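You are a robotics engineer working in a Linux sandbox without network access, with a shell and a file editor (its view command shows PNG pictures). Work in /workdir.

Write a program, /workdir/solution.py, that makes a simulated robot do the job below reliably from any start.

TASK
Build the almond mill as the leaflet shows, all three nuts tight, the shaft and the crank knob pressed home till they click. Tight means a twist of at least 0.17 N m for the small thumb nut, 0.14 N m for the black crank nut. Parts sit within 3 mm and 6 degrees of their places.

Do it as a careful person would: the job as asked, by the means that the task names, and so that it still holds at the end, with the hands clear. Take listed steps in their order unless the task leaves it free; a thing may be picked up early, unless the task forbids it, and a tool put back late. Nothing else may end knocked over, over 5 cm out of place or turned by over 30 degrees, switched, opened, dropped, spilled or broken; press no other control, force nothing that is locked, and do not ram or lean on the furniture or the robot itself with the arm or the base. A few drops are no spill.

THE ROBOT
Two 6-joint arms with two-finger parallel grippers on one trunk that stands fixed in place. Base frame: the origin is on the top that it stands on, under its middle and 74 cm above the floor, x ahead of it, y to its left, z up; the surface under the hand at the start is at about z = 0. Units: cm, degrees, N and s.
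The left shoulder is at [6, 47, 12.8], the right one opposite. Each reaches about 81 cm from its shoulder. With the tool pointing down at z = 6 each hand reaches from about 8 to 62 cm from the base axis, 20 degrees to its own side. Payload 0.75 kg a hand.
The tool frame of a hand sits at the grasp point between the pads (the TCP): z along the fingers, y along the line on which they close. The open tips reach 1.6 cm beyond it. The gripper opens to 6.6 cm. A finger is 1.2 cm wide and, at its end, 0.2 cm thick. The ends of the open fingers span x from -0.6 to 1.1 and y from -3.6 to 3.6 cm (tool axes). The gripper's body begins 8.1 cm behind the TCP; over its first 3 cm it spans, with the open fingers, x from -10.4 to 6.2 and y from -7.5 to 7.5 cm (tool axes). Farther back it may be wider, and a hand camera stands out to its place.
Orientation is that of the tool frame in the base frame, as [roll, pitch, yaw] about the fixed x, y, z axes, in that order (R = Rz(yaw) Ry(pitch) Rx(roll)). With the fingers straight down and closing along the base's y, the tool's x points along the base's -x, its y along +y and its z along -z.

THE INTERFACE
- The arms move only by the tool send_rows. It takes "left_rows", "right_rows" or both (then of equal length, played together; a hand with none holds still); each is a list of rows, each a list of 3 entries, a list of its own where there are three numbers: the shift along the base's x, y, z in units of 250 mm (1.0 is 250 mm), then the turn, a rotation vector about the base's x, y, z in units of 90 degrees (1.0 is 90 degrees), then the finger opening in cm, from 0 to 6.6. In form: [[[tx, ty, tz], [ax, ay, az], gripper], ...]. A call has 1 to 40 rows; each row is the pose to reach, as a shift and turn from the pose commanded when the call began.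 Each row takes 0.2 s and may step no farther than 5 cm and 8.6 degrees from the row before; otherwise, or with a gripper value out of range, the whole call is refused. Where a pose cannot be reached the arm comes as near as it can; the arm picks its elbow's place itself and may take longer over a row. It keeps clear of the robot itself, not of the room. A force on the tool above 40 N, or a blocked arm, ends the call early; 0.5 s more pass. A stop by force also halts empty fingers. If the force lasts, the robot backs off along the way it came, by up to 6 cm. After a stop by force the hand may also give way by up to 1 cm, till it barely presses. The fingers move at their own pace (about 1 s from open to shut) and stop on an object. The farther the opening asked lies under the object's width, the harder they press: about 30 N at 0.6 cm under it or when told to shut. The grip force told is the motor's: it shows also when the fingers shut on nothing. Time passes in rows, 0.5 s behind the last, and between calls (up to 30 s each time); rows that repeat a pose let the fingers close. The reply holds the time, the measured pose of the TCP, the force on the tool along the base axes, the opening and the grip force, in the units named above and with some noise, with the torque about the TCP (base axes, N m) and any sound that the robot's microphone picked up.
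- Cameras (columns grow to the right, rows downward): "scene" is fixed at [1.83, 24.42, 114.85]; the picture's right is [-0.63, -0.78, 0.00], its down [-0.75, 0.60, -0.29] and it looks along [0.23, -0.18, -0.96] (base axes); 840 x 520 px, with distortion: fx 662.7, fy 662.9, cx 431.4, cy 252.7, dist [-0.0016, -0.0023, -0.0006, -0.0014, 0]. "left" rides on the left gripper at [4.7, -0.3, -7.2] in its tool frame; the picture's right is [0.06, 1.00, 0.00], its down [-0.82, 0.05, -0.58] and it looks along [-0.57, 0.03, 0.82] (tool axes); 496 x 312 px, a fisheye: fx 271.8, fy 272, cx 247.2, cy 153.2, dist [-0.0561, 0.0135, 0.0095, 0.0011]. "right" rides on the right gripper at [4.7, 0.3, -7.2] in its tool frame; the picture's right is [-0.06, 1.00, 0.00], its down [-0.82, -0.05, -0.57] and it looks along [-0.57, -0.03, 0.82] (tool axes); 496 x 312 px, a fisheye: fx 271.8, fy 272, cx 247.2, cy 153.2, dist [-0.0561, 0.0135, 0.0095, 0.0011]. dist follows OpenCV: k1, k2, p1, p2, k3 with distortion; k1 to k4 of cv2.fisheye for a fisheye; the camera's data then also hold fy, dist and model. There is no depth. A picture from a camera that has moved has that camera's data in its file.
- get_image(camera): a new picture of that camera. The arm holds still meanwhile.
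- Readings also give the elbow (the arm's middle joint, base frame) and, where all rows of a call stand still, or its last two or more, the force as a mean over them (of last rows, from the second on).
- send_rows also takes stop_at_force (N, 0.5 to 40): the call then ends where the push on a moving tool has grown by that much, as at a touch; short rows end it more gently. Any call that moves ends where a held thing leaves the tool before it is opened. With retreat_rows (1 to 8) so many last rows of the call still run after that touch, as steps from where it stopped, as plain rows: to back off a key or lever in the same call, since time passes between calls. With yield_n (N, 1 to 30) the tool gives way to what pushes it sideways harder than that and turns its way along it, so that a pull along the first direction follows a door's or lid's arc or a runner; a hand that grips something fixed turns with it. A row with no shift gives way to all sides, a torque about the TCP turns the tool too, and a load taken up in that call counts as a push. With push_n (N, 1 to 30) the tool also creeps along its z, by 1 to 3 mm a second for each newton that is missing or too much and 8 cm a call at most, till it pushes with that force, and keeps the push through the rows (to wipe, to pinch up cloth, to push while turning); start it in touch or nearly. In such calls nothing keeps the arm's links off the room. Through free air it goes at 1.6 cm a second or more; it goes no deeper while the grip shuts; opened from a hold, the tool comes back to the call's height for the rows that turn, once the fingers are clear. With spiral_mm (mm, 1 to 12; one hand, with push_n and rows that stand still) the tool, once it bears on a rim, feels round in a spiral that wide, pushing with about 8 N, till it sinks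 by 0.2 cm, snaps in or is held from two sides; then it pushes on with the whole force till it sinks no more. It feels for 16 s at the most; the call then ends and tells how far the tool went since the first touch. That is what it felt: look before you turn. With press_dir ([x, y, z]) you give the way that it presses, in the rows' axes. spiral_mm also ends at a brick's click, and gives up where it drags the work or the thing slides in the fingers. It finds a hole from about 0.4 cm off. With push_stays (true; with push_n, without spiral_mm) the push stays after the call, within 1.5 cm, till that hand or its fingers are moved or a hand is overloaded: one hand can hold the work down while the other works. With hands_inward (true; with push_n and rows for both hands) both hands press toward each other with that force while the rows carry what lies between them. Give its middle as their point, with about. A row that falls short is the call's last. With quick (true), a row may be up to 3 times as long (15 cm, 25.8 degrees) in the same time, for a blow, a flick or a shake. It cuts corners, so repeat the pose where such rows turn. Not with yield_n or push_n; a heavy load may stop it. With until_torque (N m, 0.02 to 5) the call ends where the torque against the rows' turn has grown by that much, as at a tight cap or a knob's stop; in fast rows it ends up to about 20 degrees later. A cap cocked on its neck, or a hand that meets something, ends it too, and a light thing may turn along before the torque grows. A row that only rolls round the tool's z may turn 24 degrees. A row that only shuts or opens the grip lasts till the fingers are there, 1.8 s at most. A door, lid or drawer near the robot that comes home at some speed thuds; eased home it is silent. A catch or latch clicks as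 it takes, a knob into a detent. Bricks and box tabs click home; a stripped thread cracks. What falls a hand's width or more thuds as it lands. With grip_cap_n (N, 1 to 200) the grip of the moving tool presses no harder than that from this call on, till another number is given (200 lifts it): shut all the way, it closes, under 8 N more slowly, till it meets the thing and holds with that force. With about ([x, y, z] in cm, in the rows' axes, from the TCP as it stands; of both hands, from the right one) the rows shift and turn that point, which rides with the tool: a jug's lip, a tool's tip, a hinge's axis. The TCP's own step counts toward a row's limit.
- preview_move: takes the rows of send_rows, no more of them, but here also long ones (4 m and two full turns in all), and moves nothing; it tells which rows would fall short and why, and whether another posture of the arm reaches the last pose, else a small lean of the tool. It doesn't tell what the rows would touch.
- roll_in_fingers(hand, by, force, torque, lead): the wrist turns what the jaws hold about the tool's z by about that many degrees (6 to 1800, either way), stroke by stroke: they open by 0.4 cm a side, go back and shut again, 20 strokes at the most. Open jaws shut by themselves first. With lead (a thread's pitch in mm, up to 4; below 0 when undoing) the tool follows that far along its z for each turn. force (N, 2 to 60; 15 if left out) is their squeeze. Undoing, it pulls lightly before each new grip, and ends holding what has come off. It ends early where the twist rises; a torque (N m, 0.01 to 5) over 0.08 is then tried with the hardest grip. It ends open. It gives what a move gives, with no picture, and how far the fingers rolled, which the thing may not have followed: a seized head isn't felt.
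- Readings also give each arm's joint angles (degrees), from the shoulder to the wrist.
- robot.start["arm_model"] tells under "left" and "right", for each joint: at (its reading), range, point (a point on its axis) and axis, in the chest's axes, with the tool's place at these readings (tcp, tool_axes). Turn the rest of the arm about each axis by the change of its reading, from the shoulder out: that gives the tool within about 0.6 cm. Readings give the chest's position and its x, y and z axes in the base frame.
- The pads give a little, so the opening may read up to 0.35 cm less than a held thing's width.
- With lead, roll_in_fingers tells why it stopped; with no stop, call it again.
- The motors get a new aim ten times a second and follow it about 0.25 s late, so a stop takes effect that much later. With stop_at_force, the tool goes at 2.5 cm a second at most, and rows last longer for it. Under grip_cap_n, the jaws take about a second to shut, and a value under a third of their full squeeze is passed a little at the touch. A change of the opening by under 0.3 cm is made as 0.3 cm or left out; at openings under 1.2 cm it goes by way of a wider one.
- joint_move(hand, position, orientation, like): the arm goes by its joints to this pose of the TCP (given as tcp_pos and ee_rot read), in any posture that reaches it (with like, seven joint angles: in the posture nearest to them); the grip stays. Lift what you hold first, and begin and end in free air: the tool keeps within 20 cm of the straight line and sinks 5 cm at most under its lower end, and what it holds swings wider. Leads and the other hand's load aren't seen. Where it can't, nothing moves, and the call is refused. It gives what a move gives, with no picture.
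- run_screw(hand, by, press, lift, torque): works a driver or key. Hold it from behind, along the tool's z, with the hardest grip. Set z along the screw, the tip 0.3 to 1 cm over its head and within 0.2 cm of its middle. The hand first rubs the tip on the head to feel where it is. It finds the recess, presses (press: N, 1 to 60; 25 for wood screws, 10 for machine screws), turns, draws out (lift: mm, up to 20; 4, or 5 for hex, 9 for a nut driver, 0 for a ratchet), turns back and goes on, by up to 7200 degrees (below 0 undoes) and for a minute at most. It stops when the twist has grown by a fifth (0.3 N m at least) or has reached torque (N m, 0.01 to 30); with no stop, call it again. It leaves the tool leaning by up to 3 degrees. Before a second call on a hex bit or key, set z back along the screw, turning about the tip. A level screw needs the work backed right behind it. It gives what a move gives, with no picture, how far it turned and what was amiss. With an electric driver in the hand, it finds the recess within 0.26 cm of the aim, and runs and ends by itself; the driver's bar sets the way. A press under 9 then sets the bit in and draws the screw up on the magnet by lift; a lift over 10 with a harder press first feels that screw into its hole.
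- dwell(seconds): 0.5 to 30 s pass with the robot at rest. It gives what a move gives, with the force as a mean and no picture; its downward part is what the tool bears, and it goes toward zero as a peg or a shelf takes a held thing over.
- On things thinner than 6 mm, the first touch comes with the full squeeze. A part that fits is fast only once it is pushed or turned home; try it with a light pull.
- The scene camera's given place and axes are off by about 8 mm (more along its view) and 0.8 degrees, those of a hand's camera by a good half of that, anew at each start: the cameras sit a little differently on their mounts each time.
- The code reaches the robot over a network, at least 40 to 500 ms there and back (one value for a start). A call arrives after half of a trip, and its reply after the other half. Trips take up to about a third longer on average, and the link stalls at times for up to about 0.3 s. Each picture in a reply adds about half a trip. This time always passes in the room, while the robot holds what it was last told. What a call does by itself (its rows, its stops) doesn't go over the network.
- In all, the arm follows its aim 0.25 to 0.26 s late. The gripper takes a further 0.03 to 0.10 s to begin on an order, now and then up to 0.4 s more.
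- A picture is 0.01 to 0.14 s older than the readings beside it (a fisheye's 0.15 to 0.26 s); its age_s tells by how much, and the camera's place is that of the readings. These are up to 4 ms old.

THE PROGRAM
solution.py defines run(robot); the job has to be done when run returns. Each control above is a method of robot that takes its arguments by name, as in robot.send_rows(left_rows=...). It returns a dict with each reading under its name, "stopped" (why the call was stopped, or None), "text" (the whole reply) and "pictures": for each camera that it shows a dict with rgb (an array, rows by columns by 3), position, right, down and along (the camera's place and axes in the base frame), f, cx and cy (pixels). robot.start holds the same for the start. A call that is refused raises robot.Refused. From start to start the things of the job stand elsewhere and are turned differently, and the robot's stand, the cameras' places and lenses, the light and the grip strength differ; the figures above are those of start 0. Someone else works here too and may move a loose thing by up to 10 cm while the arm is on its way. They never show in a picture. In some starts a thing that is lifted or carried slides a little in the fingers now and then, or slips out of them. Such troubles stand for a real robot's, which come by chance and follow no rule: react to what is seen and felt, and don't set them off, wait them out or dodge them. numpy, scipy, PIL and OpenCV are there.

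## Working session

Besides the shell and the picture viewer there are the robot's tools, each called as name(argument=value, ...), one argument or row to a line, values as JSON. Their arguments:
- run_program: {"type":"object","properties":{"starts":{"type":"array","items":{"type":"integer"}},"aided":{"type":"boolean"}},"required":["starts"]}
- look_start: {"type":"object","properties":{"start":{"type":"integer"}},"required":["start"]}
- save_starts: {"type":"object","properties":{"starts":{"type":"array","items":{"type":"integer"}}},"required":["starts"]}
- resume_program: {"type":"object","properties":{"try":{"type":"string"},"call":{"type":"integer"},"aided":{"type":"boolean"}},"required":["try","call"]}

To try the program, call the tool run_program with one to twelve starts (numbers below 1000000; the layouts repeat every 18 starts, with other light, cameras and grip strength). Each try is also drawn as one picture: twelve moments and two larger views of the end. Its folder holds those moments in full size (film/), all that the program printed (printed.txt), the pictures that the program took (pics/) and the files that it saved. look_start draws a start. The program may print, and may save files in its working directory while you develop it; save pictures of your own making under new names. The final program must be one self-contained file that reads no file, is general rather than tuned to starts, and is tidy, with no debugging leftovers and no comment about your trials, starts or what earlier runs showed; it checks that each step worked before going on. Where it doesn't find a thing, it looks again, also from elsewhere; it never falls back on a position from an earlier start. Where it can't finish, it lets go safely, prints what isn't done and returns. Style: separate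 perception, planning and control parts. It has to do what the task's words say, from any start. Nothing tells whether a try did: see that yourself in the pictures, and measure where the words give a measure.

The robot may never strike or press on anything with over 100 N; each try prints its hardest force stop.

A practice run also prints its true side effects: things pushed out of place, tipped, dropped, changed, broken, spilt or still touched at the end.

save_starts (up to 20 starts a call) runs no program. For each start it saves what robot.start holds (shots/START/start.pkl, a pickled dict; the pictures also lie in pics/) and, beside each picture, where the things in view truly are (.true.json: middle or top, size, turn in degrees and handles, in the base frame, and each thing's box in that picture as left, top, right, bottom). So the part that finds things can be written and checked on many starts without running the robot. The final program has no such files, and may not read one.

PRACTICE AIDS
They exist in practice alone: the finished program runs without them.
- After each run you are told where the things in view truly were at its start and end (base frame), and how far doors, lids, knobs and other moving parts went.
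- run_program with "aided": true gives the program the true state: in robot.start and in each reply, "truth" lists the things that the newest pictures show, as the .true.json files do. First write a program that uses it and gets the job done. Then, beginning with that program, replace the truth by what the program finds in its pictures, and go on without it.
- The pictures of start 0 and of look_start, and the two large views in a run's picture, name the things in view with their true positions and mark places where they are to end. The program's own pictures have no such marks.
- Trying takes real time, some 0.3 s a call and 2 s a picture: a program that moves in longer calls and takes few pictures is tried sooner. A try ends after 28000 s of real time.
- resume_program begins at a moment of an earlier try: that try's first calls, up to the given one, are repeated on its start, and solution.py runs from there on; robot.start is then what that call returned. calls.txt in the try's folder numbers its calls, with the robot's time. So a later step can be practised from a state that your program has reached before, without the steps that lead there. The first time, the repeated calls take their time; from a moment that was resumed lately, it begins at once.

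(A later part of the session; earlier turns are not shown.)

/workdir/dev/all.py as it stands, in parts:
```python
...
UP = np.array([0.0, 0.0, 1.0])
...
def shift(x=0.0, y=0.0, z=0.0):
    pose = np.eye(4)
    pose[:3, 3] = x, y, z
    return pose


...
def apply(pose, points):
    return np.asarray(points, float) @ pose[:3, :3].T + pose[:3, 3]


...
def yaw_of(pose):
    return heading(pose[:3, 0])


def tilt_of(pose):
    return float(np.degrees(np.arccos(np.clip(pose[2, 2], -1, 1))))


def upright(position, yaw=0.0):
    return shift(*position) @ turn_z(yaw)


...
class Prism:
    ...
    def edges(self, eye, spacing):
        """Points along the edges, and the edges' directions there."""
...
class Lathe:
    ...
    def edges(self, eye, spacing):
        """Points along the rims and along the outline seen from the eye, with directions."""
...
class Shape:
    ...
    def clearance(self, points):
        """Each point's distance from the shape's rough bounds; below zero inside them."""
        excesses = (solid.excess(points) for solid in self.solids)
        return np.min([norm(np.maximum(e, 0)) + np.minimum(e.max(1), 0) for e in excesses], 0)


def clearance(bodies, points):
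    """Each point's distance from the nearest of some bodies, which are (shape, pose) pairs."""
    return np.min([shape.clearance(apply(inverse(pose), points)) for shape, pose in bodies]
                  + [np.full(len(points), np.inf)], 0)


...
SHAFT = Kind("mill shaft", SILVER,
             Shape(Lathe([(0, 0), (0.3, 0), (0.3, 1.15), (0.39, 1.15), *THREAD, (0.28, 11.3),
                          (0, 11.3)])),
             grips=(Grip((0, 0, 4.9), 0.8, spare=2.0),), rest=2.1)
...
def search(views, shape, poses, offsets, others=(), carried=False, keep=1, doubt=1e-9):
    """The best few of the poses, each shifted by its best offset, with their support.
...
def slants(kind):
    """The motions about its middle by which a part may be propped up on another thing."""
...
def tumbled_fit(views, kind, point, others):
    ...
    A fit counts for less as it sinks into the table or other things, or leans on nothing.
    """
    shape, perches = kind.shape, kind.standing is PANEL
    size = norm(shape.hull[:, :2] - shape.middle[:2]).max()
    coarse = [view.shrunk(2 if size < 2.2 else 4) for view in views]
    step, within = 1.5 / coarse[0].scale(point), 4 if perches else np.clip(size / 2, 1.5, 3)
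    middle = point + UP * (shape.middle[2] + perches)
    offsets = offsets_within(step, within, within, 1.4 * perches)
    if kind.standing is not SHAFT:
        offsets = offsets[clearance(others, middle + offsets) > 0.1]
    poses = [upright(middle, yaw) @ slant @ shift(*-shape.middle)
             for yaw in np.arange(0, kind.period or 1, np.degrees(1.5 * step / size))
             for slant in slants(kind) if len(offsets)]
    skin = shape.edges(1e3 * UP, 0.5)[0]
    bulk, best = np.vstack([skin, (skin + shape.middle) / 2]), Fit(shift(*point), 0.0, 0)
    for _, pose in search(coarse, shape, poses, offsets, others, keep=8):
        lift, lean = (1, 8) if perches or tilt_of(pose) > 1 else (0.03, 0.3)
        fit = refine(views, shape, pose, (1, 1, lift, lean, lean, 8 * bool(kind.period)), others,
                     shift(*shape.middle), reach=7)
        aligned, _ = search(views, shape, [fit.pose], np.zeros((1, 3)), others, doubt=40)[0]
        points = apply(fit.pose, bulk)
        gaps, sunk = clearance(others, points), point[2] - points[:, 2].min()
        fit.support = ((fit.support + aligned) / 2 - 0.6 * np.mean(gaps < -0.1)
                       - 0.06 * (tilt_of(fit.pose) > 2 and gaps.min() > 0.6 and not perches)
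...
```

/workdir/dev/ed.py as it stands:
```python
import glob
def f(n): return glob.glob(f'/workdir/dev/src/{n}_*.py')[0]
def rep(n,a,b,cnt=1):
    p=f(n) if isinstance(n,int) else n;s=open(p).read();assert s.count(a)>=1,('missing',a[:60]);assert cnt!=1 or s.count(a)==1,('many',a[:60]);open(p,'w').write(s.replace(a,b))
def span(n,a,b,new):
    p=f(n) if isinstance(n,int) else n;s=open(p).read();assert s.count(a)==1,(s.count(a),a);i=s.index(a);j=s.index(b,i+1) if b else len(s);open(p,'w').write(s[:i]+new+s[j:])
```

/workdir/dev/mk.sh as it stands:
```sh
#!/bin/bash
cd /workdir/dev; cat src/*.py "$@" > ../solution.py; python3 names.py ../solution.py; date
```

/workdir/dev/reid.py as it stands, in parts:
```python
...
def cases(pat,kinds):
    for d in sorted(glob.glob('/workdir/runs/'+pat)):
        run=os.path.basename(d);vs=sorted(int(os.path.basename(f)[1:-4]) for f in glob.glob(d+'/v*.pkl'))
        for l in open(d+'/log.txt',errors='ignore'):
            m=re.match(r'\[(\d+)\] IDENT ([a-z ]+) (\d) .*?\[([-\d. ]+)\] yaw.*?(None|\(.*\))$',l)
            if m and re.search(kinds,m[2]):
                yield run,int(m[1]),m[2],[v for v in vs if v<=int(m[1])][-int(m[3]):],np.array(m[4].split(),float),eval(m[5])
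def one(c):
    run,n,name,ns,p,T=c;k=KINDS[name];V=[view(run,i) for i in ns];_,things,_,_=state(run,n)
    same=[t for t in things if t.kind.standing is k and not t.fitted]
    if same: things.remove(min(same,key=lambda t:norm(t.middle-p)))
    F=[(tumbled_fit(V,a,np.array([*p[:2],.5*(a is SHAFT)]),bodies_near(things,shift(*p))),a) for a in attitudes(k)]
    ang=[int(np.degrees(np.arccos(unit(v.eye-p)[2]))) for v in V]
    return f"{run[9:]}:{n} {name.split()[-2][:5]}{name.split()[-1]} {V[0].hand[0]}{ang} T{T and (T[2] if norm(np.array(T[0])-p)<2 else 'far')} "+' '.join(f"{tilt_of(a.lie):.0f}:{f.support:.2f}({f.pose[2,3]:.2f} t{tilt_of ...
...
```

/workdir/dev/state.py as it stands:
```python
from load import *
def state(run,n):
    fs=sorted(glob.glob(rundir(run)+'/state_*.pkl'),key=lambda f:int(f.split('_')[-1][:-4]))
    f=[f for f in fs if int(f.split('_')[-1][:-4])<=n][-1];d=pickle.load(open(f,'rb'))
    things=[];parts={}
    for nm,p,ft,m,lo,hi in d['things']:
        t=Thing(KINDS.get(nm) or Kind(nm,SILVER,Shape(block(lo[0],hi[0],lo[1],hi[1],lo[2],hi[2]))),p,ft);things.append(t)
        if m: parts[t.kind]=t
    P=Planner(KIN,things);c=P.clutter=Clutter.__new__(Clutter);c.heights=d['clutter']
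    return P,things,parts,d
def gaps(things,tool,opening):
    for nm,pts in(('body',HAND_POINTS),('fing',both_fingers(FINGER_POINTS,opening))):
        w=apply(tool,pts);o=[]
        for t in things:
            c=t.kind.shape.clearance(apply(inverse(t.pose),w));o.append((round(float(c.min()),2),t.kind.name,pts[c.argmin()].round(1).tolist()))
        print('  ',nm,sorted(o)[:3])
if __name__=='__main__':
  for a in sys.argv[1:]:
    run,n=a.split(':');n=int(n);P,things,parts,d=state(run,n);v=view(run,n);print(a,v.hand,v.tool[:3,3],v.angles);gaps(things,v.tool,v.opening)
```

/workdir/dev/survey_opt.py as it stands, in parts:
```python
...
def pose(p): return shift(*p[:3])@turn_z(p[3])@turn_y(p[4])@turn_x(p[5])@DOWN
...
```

View /workdir/v/a.png

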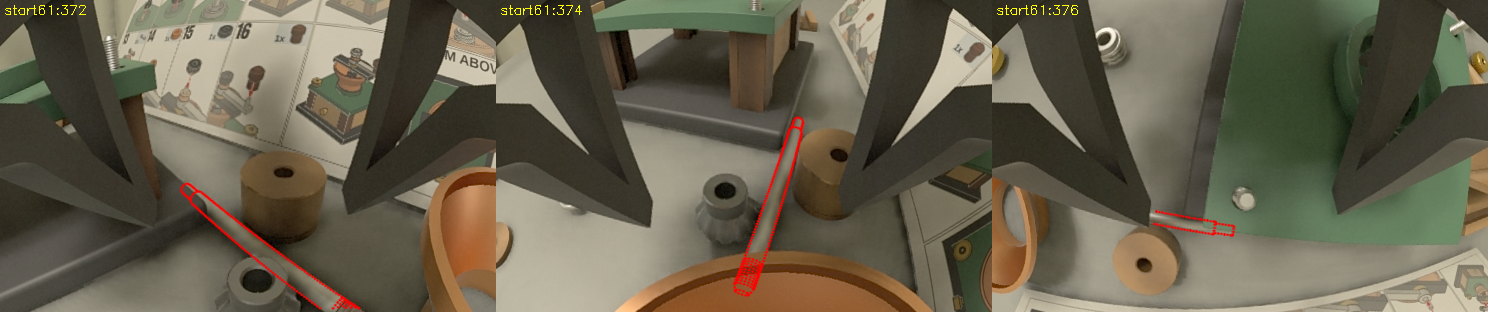

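```bash
cd /workdir/dev; sed -n '/^def search/,/^def offsets/p' src/20_view.py; cat > t1.py <<'E'
import load
from reid import *
load.slants=lambda k:[shift()]
_r=load.refine
def r(V,s,p,f,o,*a,**k):
    x=_r(V,s,p,f,o,*a,**k)
    if s.height<2: print(p[:3,3],round(yaw_of(p)),'%.2f'%x.support,x.count,x.pose[:3,3],'%.2f'%np.mean(clearance(o,apply(x.pose,s.edges(1e3*UP,.5)[0]))<-.1))
    return x
load.refine=r
print(one(list(cases('036*61','shaft'))[1]))
E
python3 t1.py
```

```text
def search(views, shape, poses, offsets, others=(), carried=False, keep=1, doubt=1e-9):
    """The best few of the poses, each shifted by its best offset, with their support.

    doubt: a number of edge points counted as not found, against poses that are hardly in view.
    """
    found = []
    for pose in poses:
        support, weight = np.zeros(len(offsets)), doubt
        for view in views:
            frame = view.tool if carried else np.eye(4)
            edges = outline(view, shape, frame @ pose, others, spacing=4.0)
            if len(edges.points):
                pivot = frame @ shift(*pose[:3, 3])
                moves = np.tensordot(offsets, pixel_motion(view, edges, frame @ pose, pivot)[:3], 1)
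                support += edge_support(view, edges, moves) * len(edges.points)
                weight += len(edges.points)
        for _ in range(keep):
            best = support.argmax()
            found.append((support[best] / weight, shift(*offsets[best]) @ pose))
            support[norm(offsets - offsets[best]) < 0.25] = 0
    return sorted(found, key=lambda entry: -entry[0])[:keep]


def offsets_within(step, x=0.0, y=0.0, z=0.0):
[44.15 -6.64  0.  ] 32 0.12 197 [43.87 -6.75  0.05] 0.61
[43.63 -6.11  0.  ] 24 0.08 178 [43.84 -6.08  0.  ] 0.64
[43.37 -6.11  0.  ] 24 0.09 171 [43.48 -6.07  0.01] 0.63
[43.89 -6.38  0.  ] 28 0.13 196 [43.96 -6.45 -0.01] 0.63
[43.89 -6.64  0.  ] 32 0.11 192 [43.98 -6.61  0.01] 0.61
[46.49 -2.21  0.  ] -154 0.18 206 [46.47 -2.29 -0.  ] 0.35
[44.15 -6.38  0.  ] 32 0.11 176 [44.16 -6.36 -0.01] 0.63
[43.63 -6.38  0.  ] 28 0.09 195 [43.34 -6.38 -0.  ] 0.62
61:376 millshaft r[41, 39, 17] T90 0:.18(.50 t1 y-0) 90:.02(-.00 t0 y-152)
```

```bash
cd /workdir/dev; python3 - <<'E'
from ed import *
span(24,'''    if kind.standing is not SHAFT:
        offsets''','''    skin = shape''','''    yaws, found = np.arange(0, kind.period or 1, np.degrees(1.5 * step / size)), []
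    for slant in slants(kind):
        free = offsets[clearance(others, middle + slant[:3, 3] + offsets) > 0.1]
        poses = [upright(middle, yaw) @ slant @ shift(*-shape.middle) for yaw in yaws if len(free)]
        found += search(coarse, shape, poses, free, others, keep=8, doubt=8)
''')
rep(24,'for _, pose in search(coarse, shape, poses, offsets, others, keep=8):','for _, pose in sorted(found, key=first, reverse=True)[:16]:')
E
python3 t1.py | tail -4; python3 reid.py '036*6[19]' shaft | grep -v "Tfar\|TNone"; time python3 reid.py '040*' 'nut|bush|worm|ring|cone|knob|spacer|bridge|hopper|crank'  | grep -v "Tfar\|TNone" | sed -E 's/\([^)]*\)//g; s/[lr]\[[^]]*\]//' | paste - -
```

```text
[44.41 -6.38  0.  ] 32 0.13 181 [44.57 -6.23  0.01] 0.61
[44.67 -6.64  0.  ] 36 0.24 171 [44.59 -6.63 -0.  ] 0.61
[45.19 -2.99  0.  ] 79 0.45 474 [45.04 -3.2   0.1 ] 0.01
61:376 millshaft r[41, 39, 17] T90 0:.18(.50 t1 y-0) 90:.39(.10 t0 y78)
61:376 millshaft r[41, 39, 17] T90 0:.18(.50 t1 y-0) 90:.17(2.90 t31 y23)
69:465 millshaft l[6, 45, 37] T90 0:.17(.51 t0 y-0) 90:.42(.09 t0 y70)
69:475 millshaft l[6, 40, 41] T90 0:.18(.54 t1 y0) 90:.38(.07 t0 y70)
69:504 millshaft l[8, 39, 41] T90 0:.16(.51 t1 y-0) 90:.35(.09 t0 y-110)
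78:616 thumbnut  T180 0:.41 90:.36 180:.67 43:.36	78:628 thumbnut  T180 0:.40 90:.33 180:.64 43:.35
78:657 thumbnut  T90 0:.33 90:.57 180:.37 43:.35	78:686 thumbnut  T90 0:.35 90:.58 180:.36 43:.37
78:715 thumbnut  T0 0:.63 90:.35 180:.41 43:.41	78:1090 feedworm  T0 0:.55 90:.36
78:1348 millcrank  T0 0:.53 90:.24 90:.21	79:1074 coppehopper  T0 0:.79 66:.28 180:.25
79:1343 coppespacer  T0 0:.73 90:.28	80:663 thumbnut  T180 0:.38 90:.33 180:.64 43:.33
80:673 thumbnut  T180 0:.39 90:.31 180:.58 43:.33	80:705 thumbnut  T90 0:.29 90:.48 180:.34 43:.37
80:735 thumbnut  T90 0:.35 90:.55 180:.33 43:.44	80:746 thumbnut  T90 0:.34 90:.53 180:.32 43:.43
80:775 thumbnut  T0 0:.65 90:.34 180:.37 43:.43	80:1009 coneburr  T0 0:.51 180:.22 108:.25
80:1256 blackbridge  T0 0:.81 90:.21 180:.52	81:322 thumbnut  T0 0:.68 90:.34 180:.37 43:.40
81:864 ringburr  T0 0:.64 90:.26	81:1120 brassbush  T0 0:.68 90:.35 180:.35 54:.39
84:847 coneburr  T0 0:.52 180:.27 108:.26	84:1014 coppehopper  T0 0:.75 66:.29 180:.25
84:1099 blackbridge  T0 0:.65 90:.21 180:.49	85:325 thumbnut  T180 0:.42 90:.31 180:.61 43:.31
85:373 thumbnut  T0 0:.62 90:.38 180:.34 43:.47	85:571 thumbnut  T90 0:.31 90:.59 180:.34 43:.41
85:599 thumbnut  T0 0:.70 90:.36 180:.39 43:.41	85:946 ringburr  T0 0:.68 90:.25
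85:1181 brassbush  T54 0:.40 90:.38 180:.28 54:.67	85:1211 brassbush  T0 0:.69 90:.37 180:.35 54:.40
real	0m53.640s
user	1m43.714s
sys	0m0.676s
```

```bash
cd /workdir/dev; python3 - <<'E'
from ed import *
rep(24,'keep=8, doubt=8)','keep=8, doubt=6 * size)')
E
python3 reid.py '036*61' shaft | grep -v "Tfar\|TNone"; time python3 reid.py '040*8[0145]' 'panel'  | grep -v "Tfar\|TNone" | sed -E 's/[lr]\[[^]]*\]//; s/ y[-0-9]+//g'; ./mk.sh harness.py
```

```text
61:376 millshaft r[41, 39, 17] T90 0:.18(.50 t1 y-0) 90:.17(2.90 t31 y23)
80:90 sidepanel  T13 0:.65(.56 t12) 90:.27(1.56 t23) 90:.30(2.10 t31)
81:120 sidepanel  T0 0:.65(.34 t0) 90:.25(1.26 t47) 90:.20(2.02 t28)
84:91 sidepanel  T63 0:.25(1.32 t47) 90:.32(1.33 t50) 90:.59(2.09 t26)
84:156 sidepanel  T14 0:.59(.33 t14) 90:.27(.82 t12) 90:.29(1.77 t28)
84:218 sidepanel  T90 0:.18(1.02 t38) 90:.38(1.31 t46) 90:.67(1.28 t1)
84:249 sidepanel  T90 0:.32(.51 t1) 90:.52(.03 t0) 90:.21(1.14 t20)
84:280 sidepanel  T0 0:.59(-.02 t0) 90:.22(1.36 t15) 90:.22(.28 t3)
85:129 sidepanel  T0 0:.67(.30 t0) 90:.36(-.02 t0) 90:.33(2.73 t27)
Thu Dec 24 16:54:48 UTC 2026
real	0m41.560s
user	1m18.479s
sys	0m0.882s
```

```bash
cd /workdir/dev; python3 - <<'E'
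from ed import *
rep(24,'sorted(found, key=first, reverse=True)[:16]','sorted(found, key=lambda entry: 0.003 * tilt_of(entry[1]) - entry[0])[:24]')
E
python3 reid.py '036*61' shaft | grep -v "Tfar\|TNone"; python3 reid.py '040*8[24]' 'panel'  | grep -v "Tfar\|TNone" | sed -E 's/[lr]\[[^]]*\]//; s/ y[-0-9]+//g' | sed -n '1,2p;8,9p'; ./mk.sh harness.py
```

```text
61:376 millshaft r[41, 39, 17] T90 0:.18(.50 t1 y-0) 90:.40(.10 t0 y78)
82:156 sidepanel  T117 0:.40(2.21 t20) 90:.24(1.59 t12) 90:.56(1.09 t28)
82:165 sidepanel  T117 0:.27(.28 t3) 90:.34(1.96 t11) 90:.56(1.13 t29)
84:91 sidepanel  T63 0:.30(.07 t8) 90:.21(1.98 t13) 90:.59(2.09 t26)
84:156 sidepanel  T14 0:.59(.33 t14) 90:.28(.66 t11) 90:.21(1.00 t10)
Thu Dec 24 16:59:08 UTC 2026
```

run_program(
  starts=[86,87,88,89,90,91,92,93,94,95],
)

```text
start 86: the program ran to its end; ended at 2375 s after 1291 calls; force stops 0; side effects: none; picture: runs/041_start86/film.png
truly, at the start (base frame, cm): mill base middle [42.4, 10.4, 4.5], turned -98.0 degrees; side panel middle [40.6, 26.5, 2.9], turned -90.0 degrees; side panel middle [44.6, 26.5, 2.9], turned -90.0 degrees; side panel middle [48.6, 26.5, 2.9], turned -90.0 degrees; meal drawer middle [27.8, 25.7, 2.4], turned -96.0 degrees; green deck plate middle [41.6, 40.5, 1.1], turned -90.0 degrees; cone burr middle [13.3, -4.2, 1.1], turned -171.0 degrees; ring burr middle [11.3, 1.5, 1.1], turned -92.0 degrees; feed worm middle [20.5, 1.3, 1.1], turned -48.0 degrees; copper hopper middle [42.7, -13.6, 2.4], turned -159.0 degrees; black bridge middle [12.9, 14.9, 0.7], turned -88.0 degrees; brass bush middle [19.0, -5.0, 0.8], turned -124.0 degrees; mill crank middle [13.9, -20.0, 1.1], turned -39.0 degrees; copper spacer middle [24.7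, -7.9, 0.4], turned 122.0 degrees; small thumb nut middle [17.5, 26.1, 0.8], turned 11.0 degrees; small thumb nut middle [37.2, 52.2, 0.8], turned 151.0 degrees
truly, at the end (base frame, cm): mill base middle [39.2, 12.3, 4.5], turned -94.0 degrees; meal drawer middle [37.7, 12.4, 4.0], turned -95.0 degrees; green deck plate middle [39.3, 12.2, 7.7], turned -94.0 degrees; cone burr middle [39.3, 12.2, 9.3], turned -145.0 degrees; ring burr middle [39.3, 12.1, 8.7], turned 94.0 degrees; feed worm middle [39.2, 12.2, 11.4], turned -28.0 degrees; copper hopper middle [39.4, 12.2, 11.2], turned -14.0 degrees; black bridge middle [39.3, 12.2, 13.8], turned -94.0 degrees; brass bush middle [39.3, 12.2, 14.5], turned -97.0 degrees; mill crank middle [39.0, 8.9, 16.2], turned -94.0 degrees; small thumb nut middle [34.2, 18.2, 8.3], turned 4.0 degrees; small thumb nut middle [44.3, 6.4, 8.3], turned 129.0 degrees; mill shaft middle [39.3, 12.2, 12.7], turned -165.0 degrees; black crank nut middle [39.3, 12.2, 18.0], turned -26.0 degrees; crank knob middle [38.7, 5.2, 17.6], turned -169.0 degrees; plain milk bottle middle [37.6, -35.5, 5.5], turned -90.0 degrees

start 87: the program ran to its end; ended at 2273 s after 1539 calls; force stops 0; side effects: none; picture: runs/041_start87/film.png
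truly, at the start (base frame, cm): mill base middle [34.6, 10.0, 4.5], turned -90.0 degrees; side panel middle [40.6, 26.5, 2.9], turned -90.0 degrees; side panel middle [44.6, 26.5, 2.9], turned -90.0 degrees; side panel middle [48.6, 26.5, 2.9], turned -90.0 degrees; meal drawer middle [24.8, 28.5, 2.4], turned -156.0 degrees; green deck plate middle [35.8, 50.5, 1.1], turned 127.0 degrees; cone burr middle [47.0, -18.3, 1.1], turned -88.0 degrees; ring burr middle [39.0, -2.6, 1.1], turned 7.0 degrees; feed worm middle [23.0, 13.9, 1.1], turned 55.0 degrees; copper hopper middle [15.3, -2.7, 2.4], turned 78.0 degrees; black bridge middle [38.6, -15.2, 0.7], turned 77.0 degrees; brass bush middle [49.3, 11.2, 0.8], turned -175.0 degrees; mill crank middle [24.6, -9.1, 1.1], turned -89.0 degrees; copper spacer middle [47.5, 3.6, 0.4], turned -107.0 degrees; small thumb nut middle [22.0, 8.3, 0.8], turned -72.0 degrees; small thumb nut middle [15.3, 9.9, 0.8], turned 106.0 degrees
truly, at the end (base frame, cm): mill base middle [34.6, 10.0, 4.5], turned -90.0 degrees; side panel middle [34.6, 4.7, 4.1], turned 0.0 degrees; meal drawer middle [33.1, 10.0, 4.0], turned -90.0 degrees; green deck plate middle [34.6, 10.0, 7.7], turned 90.0 degrees; cone burr middle [34.6, 10.0, 9.3], turned -24.0 degrees; ring burr middle [34.6, 9.9, 8.7], turned 39.0 degrees; feed worm middle [34.6, 10.0, 11.4], turned 70.0 degrees; copper hopper middle [34.6, 9.9, 11.2], turned 177.0 degrees; black bridge middle [34.6, 10.0, 13.8], turned 90.0 degrees; brass bush middle [34.7, 10.0, 14.5], turned -176.0 degrees; mill crank middle [34.7, 6.6, 16.2], turned -90.0 degrees; small thumb nut middle [29.1, 15.5, 8.3], turned -130.0 degrees; small thumb nut middle [40.1, 4.5, 8.3], turned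 96.0 degrees; mill shaft middle [34.6, 10.0, 12.7], turned -172.0 degrees; black crank nut middle [34.6, 10.0, 18.0], turned -9.0 degrees; crank knob middle [34.7, 3.0, 17.6], turned -17.0 degrees

start 88: the program ran to its end; ended at 2370 s after 1476 calls; force stops 0; side effects: none; picture: runs/041_start88/film.png
truly, at the start (base frame, cm): mill base middle [34.6, 10.0, 4.5], turned -90.0 degrees; side panel middle [40.6, 26.5, 2.9], turned -90.0 degrees; side panel middle [44.6, 26.5, 2.9], turned -90.0 degrees; side panel middle [48.6, 26.5, 2.9], turned -90.0 degrees; meal drawer middle [12.7, 26.4, 2.4], turned 77.0 degrees; green deck plate middle [43.1, 47.7, 1.1], turned 161.0 degrees; cone burr middle [58.2, -14.1, 1.1], turned -152.0 degrees; ring burr middle [19.2, -1.8, 1.1], turned -68.0 degrees; feed worm middle [48.2, 5.5, 1.1], turned 87.0 degrees; copper hopper middle [41.2, -12.7, 2.4], turned -176.0 degrees; black bridge middle [21.7, 12.9, 0.7], turned 106.0 degrees; brass bush middle [33.3, -10.1, 0.8], turned -10.0 degrees; mill crank middle [37.5, -2.0, 1.1], turned -16.0 degrees; copper spacer middle [25.8, -26.2, 0.4], turned 163.0 degrees; small thumb nut middle [28.2, 23.9, 0.8], turned 5.0 degrees; small thumb nut middle [14.3, 37.1, 0.8], turned 52.0 degrees
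truly, at the end (base frame, cm): mill base middle [34.6, 10.0, 4.5], turned -90.0 degrees; side panel middle [34.7, 4.6, 4.1], turned 0.0 degrees; meal drawer middle [33.1, 9.9, 4.0], turned -90.0 degrees; green deck plate middle [34.6, 9.9, 7.7], turned 90.0 degrees; cone burr middle [34.5, 9.9, 9.3], turned -54.0 degrees; ring burr middle [34.5, 9.9, 8.7], turned -37.0 degrees; feed worm middle [34.6, 9.9, 11.4], turned 117.0 degrees; copper hopper middle [34.5, 9.8, 11.2], turned -57.0 degrees; black bridge middle [34.6, 9.9, 13.8], turned 90.0 degrees; brass bush middle [34.6, 9.9, 14.5], turned 48.0 degrees; mill crank middle [34.6, 6.5, 16.2], turned -90.0 degrees; small thumb nut middle [40.1, 4.5, 8.3], turned -18.0 degrees; small thumb nut middle [29.1, 15.5, 8.3], turned 28.0 degrees; mill shaft middle [34.6, 9.9, 12.7], turned -166.0 degrees; black crank nut middle [34.6, 9.9, 18.0], turned 141.0 degrees; crank knob middle [34.5, 2.9, 17.6], turned 165.0 degrees

start 89: the program ran to its end; ended at 2385 s after 1491 calls; force stops 0; side effects: none; picture: runs/041_start89/film.png
truly, at the start (base frame, cm): mill base middle [35.5, 19.3, 4.5], turned -2.0 degrees; side panel middle [40.6, 36.5, 2.9], turned -90.0 degrees; side panel middle [44.6, 36.5, 2.9], turned -90.0 degrees; side panel middle [48.6, 36.5, 2.9], turned -90.0 degrees; meal drawer middle [35.9, 56.0, 2.4], turned -103.0 degrees; green deck plate middle [56.8, 53.9, 1.1], turned -73.0 degrees; cone burr middle [37.7, -9.2, 1.1], turned -81.0 degrees; ring burr middle [29.5, -6.1, 1.1], turned 37.0 degrees; feed worm middle [8.3, 32.8, 1.1], turned -6.0 degrees; copper hopper middle [48.7, -9.7, 2.4], turned -114.0 degrees; black bridge middle [37.8, 3.3, 0.7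], turned 1.0 degrees; brass bush middle [15.6, 10.8, 0.8], turned -145.0 degrees; mill crank middle [19.1, -8.9, 1.1], turned -51.0 degrees; copper spacer middle [24.5, 3.4, 0.4], turned -56.0 degrees; small thumb nut middle [24.8, 52.7, 0.8], turned -19.0 degrees; small thumb nut middle [30.2, 40.9, 0.8], turned 44.0 degrees
truly, at the end (base frame, cm): mill base middle [35.5, 19.4, 4.5], turned -2.0 degrees; side panel middle [30.2, 19.6, 4.1], turned -92.0 degrees; meal drawer middle [35.4, 17.8, 4.0], turned -3.0 degrees; green deck plate middle [35.4, 19.4, 7.7], turned -2.0 degrees; cone burr middle [35.5, 19.5, 9.3], turned -24.0 degrees; ring burr middle [35.4, 19.5, 8.7], turned 80.0 degrees; feed worm middle [35.4, 19.4, 11.4], turned -23.0 degrees; copper hopper middle [35.3, 19.4, 11.2], turned -156.0 degrees; black bridge middle [35.4, 19.4, 13.8], turned -2.0 degrees; brass bush middle [35.4, 19.4, 14.5], turned -101.0 degrees; mill crank middle [38.7, 19.2, 16.2], turned -3.0 degrees; copper spacer middle [35.4, 19.5, 16.8], turned -40.0 degrees; small thumb nut middle [29.8, 14.1, 8.3], turned -24.0 degrees; small thumb nut middle [41.2, 24.7, 8.3], turned 4.0 degrees; mill shaft middle [35.4, 19.4, 12.7], turned 154.0 degrees; black crank nut middle [35.4, 19.4, 18.0], turned -8.0 degrees

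start 90: the program ran to its end; ended at 2298 s after 1470 calls; force stops 0; side effects: none; picture: runs/041_start90/film.png
truly, at the start (base frame, cm): mill base middle [35.1, 9.7, 4.5], turned -81.0 degrees; side panel middle [40.6, 26.5, 2.9], turned -90.0 degrees; side panel middle [44.6, 26.5, 2.9], turned -90.0 degrees; side panel middle [48.6, 26.5, 2.9], turned -90.0 degrees; meal drawer middle [14.6, 11.1, 2.4], turned -176.0 degrees; green deck plate middle [44.6, 48.4, 1.1], turned -112.0 degrees; cone burr middle [42.9, -15.3, 1.1], turned -162.0 degrees; ring burr middle [15.8, -8.7, 1.1], turned -176.0 degrees; feed worm middle [24.8, -25.8, 1.1], turned -54.0 degrees; copper hopper middle [53.8, -20.3, 2.4], turned 97.0 degrees; black bridge middle [39.5, -25.6, 0.7], turned 146.0 degrees; brass bush middle [49.2, 7.3, 0.8], turned 128.0 degrees; mill crank middle [13.9, -1.2, 1.1], turned 179.0 degrees; copper spacer middle [18.5, -27.5, 0.4], turned 46.0 degrees; small thumb nut middle [12.6, 36.4, 0.8], turned -168.0 degrees; small thumb nut middle [22.8, 31.7, 0.8], turned -32.0 degrees
truly, at the end (base frame, cm): mill base middle [35.1, 9.7, 4.5], turned -81.0 degrees; side panel middle [36.0, 4.4, 4.1], turned 9.0 degrees; meal drawer middle [33.6, 9.5, 4.0], turned -81.0 degrees; green deck plate middle [35.2, 9.6, 7.7], turned 99.0 degrees; cone burr middle [35.3, 9.6, 9.3], turned -118.0 degrees; ring burr middle [35.2, 9.7, 8.7], turned -152.0 degrees; feed worm middle [35.3, 9.7, 11.4], turned -16.0 degrees; copper hopper middle [35.2, 9.6, 11.2], turned -101.0 degrees; black bridge middle [35.2, 9.6, 13.8], turned -81.0 degrees; brass bush middle [35.2, 9.7, 14.5], turned 137.0 degrees; mill crank middle [35.7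, 6.3, 16.2], turned -81.0 degrees; small thumb nut middle [28.8, 14.3, 8.3], turned -162.0 degrees; small thumb nut middle [41.4, 5.1, 8.3], turned -2.0 degrees; mill shaft middle [35.2, 9.6, 12.7], turned 170.0 degrees; black crank nut middle [35.2, 9.6, 18.0], turned -167.0 degrees; crank knob middle [36.3, 2.7, 17.6], turned 130.0 degrees

start 91: the program ran to its end; ended at 2103 s after 1273 calls; force stops 0; side effects: none; picture: runs/041_start91/film.png
truly, at the start (base frame, cm): mill base middle [27.8, 12.8, 4.5], turned -75.0 degrees; side panel middle [40.6, 26.5, 2.9], turned -90.0 degrees; side panel middle [44.6, 26.5, 2.9], turned -90.0 degrees; side panel middle [48.6, 26.5, 2.9], turned -90.0 degrees; meal drawer middle [24.4, 35.3, 2.4], turned 2.0 degrees; green deck plate middle [45.1, 49.9, 1.1], turned -162.0 degrees; cone burr middle [11.3, 8.7, 1.1], turned -105.0 degrees; ring burr middle [20.5, -3.9, 1.1], turned -61.0 degrees; feed worm middle [31.2, -16.0, 1.1], turned -91.0 degrees; copper hopper middle [54.1, -21.6, 2.4], turned 99.0 degrees; black bridge middle [39.8, -8.1, 0.7], turned 112.0 degrees; brass bush middle [47.4, 11.1, 0.8], turned 48.0 degrees; mill crank middle [24.0, -15.9, 1.1], turned -75.0 degrees; copper spacer middle [42.0, 13.3, 0.4], turned -62.0 degrees; small thumb nut middle [33.6, 27.7, 0.8], turned 126.0 degrees; small thumb nut middle [7.9, 15.0, 0.8], turned 90.0 degrees
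truly, at the end (base frame, cm): mill base middle [27.8, 12.8, 4.5], turned -75.0 degrees; side panel middle [29.2, 7.7, 4.1], turned 15.0 degrees; meal drawer middle [26.2, 12.5, 4.0], turned -75.0 degrees; green deck plate middle [27.8, 12.8, 7.7], turned 105.0 degrees; cone burr middle [27.8, 12.8, 9.3], turned -83.0 degrees; ring burr middle [27.8, 12.9, 8.7], turned -45.0 degrees; feed worm middle [27.8, 12.8, 11.4], turned -61.0 degrees; copper hopper middle [27.8, 12.8, 11.2], turned -140.0 degrees; black bridge middle [27.8, 12.7, 13.8], turned 105.0 degrees; brass bush middle [27.8, 12.8, 14.5], turned 34.0 degrees; mill crank middle [28.7, 9.6, 16.2], turned -74.0 degrees; copper spacer middle [27.8, 12.8, 16.8], turned 0.0 degrees; small thumb nut middle [21.0, 16.7, 8.3], turned 67.0 degrees; small thumb nut middle [34.5, 9.0, 8.3], turned 83.0 degrees; mill shaft middle [27.8, 12.8, 12.7], turned 174.0 degrees; black crank nut middle [27.8, 12.8, 18.0], turned -51.0 degrees

start 92: the program ran to its end; ended at 1977 s after 1350 calls; force stops 0; side effects: none; picture: runs/041_start92/film.png
truly, at the start (base frame, cm): mill base middle [34.6, 10.0, 4.5], turned -90.0 degrees; side panel middle [40.6, 26.5, 2.9], turned -90.0 degrees; side panel middle [44.6, 26.5, 2.9], turned -90.0 degrees; side panel middle [48.6, 26.5, 2.9], turned -90.0 degrees; meal drawer middle [17.4, 17.6, 2.4], turned -96.0 degrees; green deck plate middle [30.9, 42.5, 1.1], turned 41.0 degrees; cone burr middle [62.0, -15.7, 1.1], turned -97.0 degrees; ring burr middle [35.7, -13.4, 1.1], turned -131.0 degrees; feed worm middle [29.8, 28.2, 1.1], turned 140.0 degrees; copper hopper middle [45.5, -16.3, 2.4], turned -90.0 degrees; black bridge middle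 [23.9, -7.5, 0.7], turned 97.0 degrees; brass bush middle [39.8, -4.4, 0.8], turned -17.0 degrees; mill crank middle [14.8, -19.8, 1.1], turned 49.0 degrees; copper spacer middle [9.9, 8.4, 0.4], turned 90.0 degrees; small thumb nut middle [47.1, 10.3, 0.8], turned 16.0 degrees; small thumb nut middle [47.5, 37.6, 0.8], turned -22.0 degrees
truly, at the end (base frame, cm): mill base middle [34.6, 10.0, 4.5], turned -90.0 degrees; side panel middle [34.5, 4.8, 4.1], turned 0.0 degrees; meal drawer middle [33.1, 10.0, 4.0], turned -90.0 degrees; green deck plate middle [34.7, 9.9, 7.7], turned -90.0 degrees; cone burr middle [34.7, 9.9, 9.3], turned 100.0 degrees; ring burr middle [34.7, 9.9, 8.7], turned -81.0 degrees; feed worm middle [34.6, 9.9, 11.4], turned 125.0 degrees; copper hopper middle [34.6, 9.8, 11.2], turned 45.0 degrees; black bridge middle [34.7, 9.9, 13.8], turned 90.0 degrees; brass bush middle [34.7, 9.9, 14.5], turned 35.0 degrees; mill crank middle [34.7, 6.6, 16.2], turned -89.0 degrees; small thumb nut middle [29.1, 15.5, 8.3], turned 99.0 degrees; small thumb nut middle [40.1, 4.5, 8.3], turned -73.0 degrees; mill shaft middle [34.7, 9.9, 12.7], turned -167.0 degrees; black crank nut middle [34.7, 9.9, 18.0], turned -42.0 degrees; crank knob middle [34.8, 3.0, 17.6], turned -157.0 degrees

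start 93: the program ran to its end; ended at 2413 s after 1434 calls; force stops 0; side effects: none; picture: runs/041_start93/film.png
truly, at the start (base frame, cm): mill base middle [30.9, 4.2, 4.5], turned -162.0 degrees; side panel middle [35.6, 21.5, 2.9], turned -90.0 degrees; side panel middle [39.6, 21.5, 2.9], turned -90.0 degrees; side panel middle [43.6, 21.5, 2.9], turned -90.0 degrees; meal drawer middle [11.0, 22.2, 2.4], turned -95.0 degrees; green deck plate middle [43.2, 35.1, 1.1], turned -87.0 degrees; cone burr middle [17.4, -0.2, 1.1], turned 30.0 degrees; ring burr middle [10.5, -0.8, 1.1], turned -8.0 degrees; feed worm middle [33.2, -8.8, 1.1], turned 19.0 degrees; copper hopper middle [36.3, -29.9, 2.4], turned -93.0 degrees; black bridge middle [24.3, -31.7, 0.7], turned -111.0 degrees; brass bush middle [8.5, -15.2, 0.8], turned -84.0 degrees; mill crank middle [22.2, -13.5, 1.1], turned -116.0 degrees; copper spacer middle [28.7, -16.2, 0.4], turned 139.0 degrees; small thumb nut middle [4.1, 32.5, 0.8], turned 174.0 degrees; small thumb nut middle [24.6, 21.2, 0.8], turned -159.0 degrees
truly, at the end (base frame, cm): mill base middle [28.7, 6.9, 4.5], turned -163.0 degrees; side panel middle [30.4, 1.8, 4.1], turned 17.0 degrees; side panel middle [23.7, 5.3, 4.1], turned -73.0 degrees; meal drawer middle [28.4, 8.4, 4.0], turned -163.0 degrees; green deck plate middle [28.7, 6.9, 7.7], turned -163.0 degrees; cone burr middle [28.7, 7.0, 9.3], turned 56.0 degrees; ring burr middle [28.6, 6.9, 8.7], turned -96.0 degrees; feed worm middle [28.7, 6.9, 11.4], turned 53.0 degrees; copper hopper middle [28.7, 6.8, 11.2], turned 33.0 degrees; black bridge middle [28.6, 6.9, 13.8], turned 17.0 degrees; brass bush middle [28.7, 6.9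, 14.5], turned -77.0 degrees; mill crank middle [25.4, 6.0, 16.2], turned -164.0 degrees; copper spacer middle [28.6, 6.9, 16.8], turned -164.0 degrees; small thumb nut middle [32.4, 13.8, 8.3], turned -83.0 degrees; small thumb nut middle [25.1, 0.1, 8.3], turned 168.0 degrees; mill shaft middle [28.7, 6.9, 12.7], turned 162.0 degrees

start 94: the program ran to its end; ended at 2103 s after 1413 calls; force stops 0; side effects: none; picture: runs/041_start94/film.png
truly, at the start (base frame, cm): mill base middle [27.8, 5.7, 4.5], turned -88.0 degrees; side panel middle [35.6, 21.5, 2.9], turned -90.0 degrees; side panel middle [39.6, 21.5, 2.9], turned -90.0 degrees; side panel middle [43.6, 21.5, 2.9], turned -90.0 degrees; meal drawer middle [19.3, 23.1, 2.4], turned 87.0 degrees; green deck plate middle [40.7, 36.4, 1.1], turned 6.0 degrees; cone burr middle [40.4, 7.4, 1.1], turned -62.0 degrees; ring burr middle [30.3, 23.0, 1.1], turned 172.0 degrees; feed worm middle [15.6, -5.2, 1.1], turned -17.0 degrees; copper hopper middle [39.4, -19.5, 2.4], turned 31.0 degrees; black bridge middle [15.6, -27.2, 0.7], turned -58.0 degrees; brass bush middle [29.4, -6.4, 0.8], turned -63.0 degrees; mill crank middle [3.8, -10.6, 1.1], turned -1.0 degrees; copper spacer middle [18.8, -17.4, 0.4], turned -8.0 degrees; small thumb nut middle [3.5, 14.8, 0.8], turned -130.0 degrees; small thumb nut middle [27.2, 42.0, 0.8], turned -25.0 degrees
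truly, at the end (base frame, cm): mill base middle [27.8, 5.7, 4.5], turned -88.0 degrees; side panel middle [28.0, 0.4, 4.1], turned 2.0 degrees; meal drawer middle [26.3, 5.6, 4.0], turned -88.0 degrees; green deck plate middle [27.9, 5.6, 7.7], turned -89.0 degrees; cone burr middle [27.9, 5.7, 9.3], turned -105.0 degrees; ring burr middle [27.8, 5.7, 8.7], turned 160.0 degrees; feed worm middle [27.8, 5.7, 11.4], turned 7.0 degrees; copper hopper middle [27.8, 5.7, 11.2], turned 142.0 degrees; black bridge middle [27.8, 5.6, 13.8], turned -89.0 degrees; brass bush middle [27.8, 5.6, 14.5], turned 98.0 degrees; mill crank middle [28.0, 2.3, 16.2], turned -89.0 degrees; small thumb nut middle [22.2, 11.0, 8.3], turned -161.0 degrees; small thumb nut middle [33.5, 0.3, 8.3], turned 71.0 degrees; mill shaft middle [27.9, 5.6, 12.7], turned -173.0 degrees; black crank nut middle [27.9, 5.6, 18.0], turned -53.0 degrees; crank knob middle [28.1, -1.3, 17.6], turned 60.0 degrees

start 95: the program ran to its end; ended at 2738 s after 1482 calls; force stops 0; side effects: none; picture: runs/041_start95/film.png
truly, at the start (base frame, cm): mill base middle [33.3, 9.9, 4.5], turned -95.0 degrees; side panel middle [40.6, 26.5, 2.9], turned -90.0 degrees; side panel middle [44.6, 26.5, 2.9], turned -90.0 degrees; side panel middle [48.6, 26.5, 2.9], turned -90.0 degrees; meal drawer middle [24.5, 25.9, 2.4], turned -92.0 degrees; green deck plate middle [47.7, 48.2, 1.1], turned 177.0 degrees; cone burr middle [46.2, 10.3, 1.1], turned -61.0 degrees; ring burr middle [22.6, -5.1, 1.1], turned 13.0 degrees; feed worm middle [13.8, 8.4, 1.1], turned -108.0 degrees; copper hopper middle [46.9, -18.4, 2.4], turned 1.0 degrees; black bridge middle [9.5, -9.3, 0.7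], turned 163.0 degrees; brass bush middle [45.2, 1.5, 0.8], turned 155.0 degrees; mill crank middle [13.0, 1.5, 1.1], turned 30.0 degrees; copper spacer middle [20.8, -21.2, 0.4], turned -160.0 degrees; small thumb nut middle [9.2, 28.8, 0.8], turned -67.0 degrees; small thumb nut middle [19.4, 46.1, 0.8], turned -44.0 degrees
truly, at the end (base frame, cm): mill base middle [33.3, 9.8, 4.5], turned -95.0 degrees; side panel middle [32.9, 4.5, 4.1], turned -5.0 degrees; meal drawer middle [31.7, 10.1, 4.0], turned -95.0 degrees; green deck plate middle [33.3, 9.8, 7.7], turned 85.0 degrees; cone burr middle [33.3, 9.9, 9.3], turned -80.0 degrees; ring burr middle [33.3, 9.8, 8.7], turned 37.0 degrees; feed worm middle [33.4, 9.8, 11.4], turned -82.0 degrees; copper hopper middle [33.3, 9.9, 11.2], turned 95.0 degrees; black bridge middle [33.3, 9.9, 13.8], turned -96.0 degrees; brass bush middle [33.4, 9.9, 14.5], turned -178.0 degrees; mill crank middle [33.1, 6.5, 16.2], turned -94.0 degrees; copper spacer middle [33.4, 9.8, 16.8], turned -130.0 degrees; small thumb nut middle [28.3, 15.8, 8.3], turned -73.0 degrees; small thumb nut middle [38.3, 3.9, 8.3], turned -117.0 degrees; mill shaft middle [33.3, 9.8, 12.7], turned 178.0 degrees; black crank nut middle [33.3, 9.8, 18.0], turned 37.0 degrees
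```

```bash
cd /workdir/dev; cp -r src src_041; ls ../runs | grep 041; grep -c SETBACK ../runs/041*/log.txt; grep SETBACK ../runs/041*/log.txt | cut -c1-200; for d in ../runs/041*; do echo $d; tail -3 $d/printed.txt | cut -c1-200; done
```

```text
041_start86
041_start87
041_start88
041_start89
041_start90
041_start91
041_start92
041_start93
041_start94
041_start95
../runs/041_start86/log.txt:0
../runs/041_start87/log.txt:3
../runs/041_start88/log.txt:2
../runs/041_start89/log.txt:6
../runs/041_start90/log.txt:2
../runs/041_start91/log.txt:0
../runs/041_start92/log.txt:1
../runs/041_start93/log.txt:0
../runs/041_start94/log.txt:2
../runs/041_start95/log.txt:1
../runs/041_start87/log.txt:[485] SETBACK the left arm was stopped: stopped in row 5 (left hand): the held thing left the tool; the commanded pose is now the measured one
../runs/041_start87/log.txt:[822] SETBACK the feed worm is not where it should be
../runs/041_start87/log.txt:[1198] SETBACK the copper spacer does not go in
../runs/041_start88/log.txt:[47] SETBACK the black bridge is not where it should be
../runs/041_start88/log.txt:[865] SETBACK the left arm fell short of a pose
../runs/041_start89/log.txt:[165] SETBACK the meal drawer is not where it should be
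../runs/041_start89/log.txt:[794] SETBACK the left arm was stopped: stopped in row 5 (left hand): the held thing left the tool; the commanded pose is now the measured one
../runs/041_start89/log.txt:[859] SETBACK the right arm was stopped: stopped in row 8 (right hand): the held thing left the tool; the commanded pose is now the measured one
../runs/041_start89/log.txt:[920] SETBACK the left arm was stopped: stopped in row 15 (left hand): the held thing left the tool; the commanded pose is now the measured one
../runs/041_start89/log.txt:[1125] SETBACK the right arm was stopped: stopped in row 5 (right hand): the held thing left the tool; the commanded pose is now the measured one
../runs/041_start89/log.txt:[1192] SETBACK the left arm was stopped: stopped in row 6 (left hand): the held thing left the tool; the commanded pose is now the measured one
../runs/041_start90/log.txt:[920] SETBACK the left arm was stopped: stopped in row 4 (left hand): the held thing left the tool; the commanded pose is now the measured one
../runs/041_start90/log.txt:[980] SETBACK the right arm was stopped: stopped in row 3 (right hand): the held thing left the tool; the commanded pose is now the measured one
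../runs/041_start92/log.txt:[827] SETBACK the left arm was stopped: stopped in row 5 (left hand): the held thing left the tool; the commanded pose is now the measured one
../runs/041_start94/log.txt:[261] SETBACK the left arm was stopped: stopped in row 6 (left hand): the held thing left the tool; the commanded pose is now the measured one
../runs/041_start94/log.txt:[1054] SETBACK the left arm was stopped: stopped in row 5 (left hand): the held thing left the tool; the commanded pose is now the measured one
../runs/041_start95/log.txt:[1185] SETBACK the black crank nut is not where it should be
../runs/041_start86
../runs/041_start87
../runs/041_start88
../runs/041_start89
../runs/041_start90
../runs/041_start91
../runs/041_start92
../runs/041_start93
../runs/041_start94
../runs/041_start95
```

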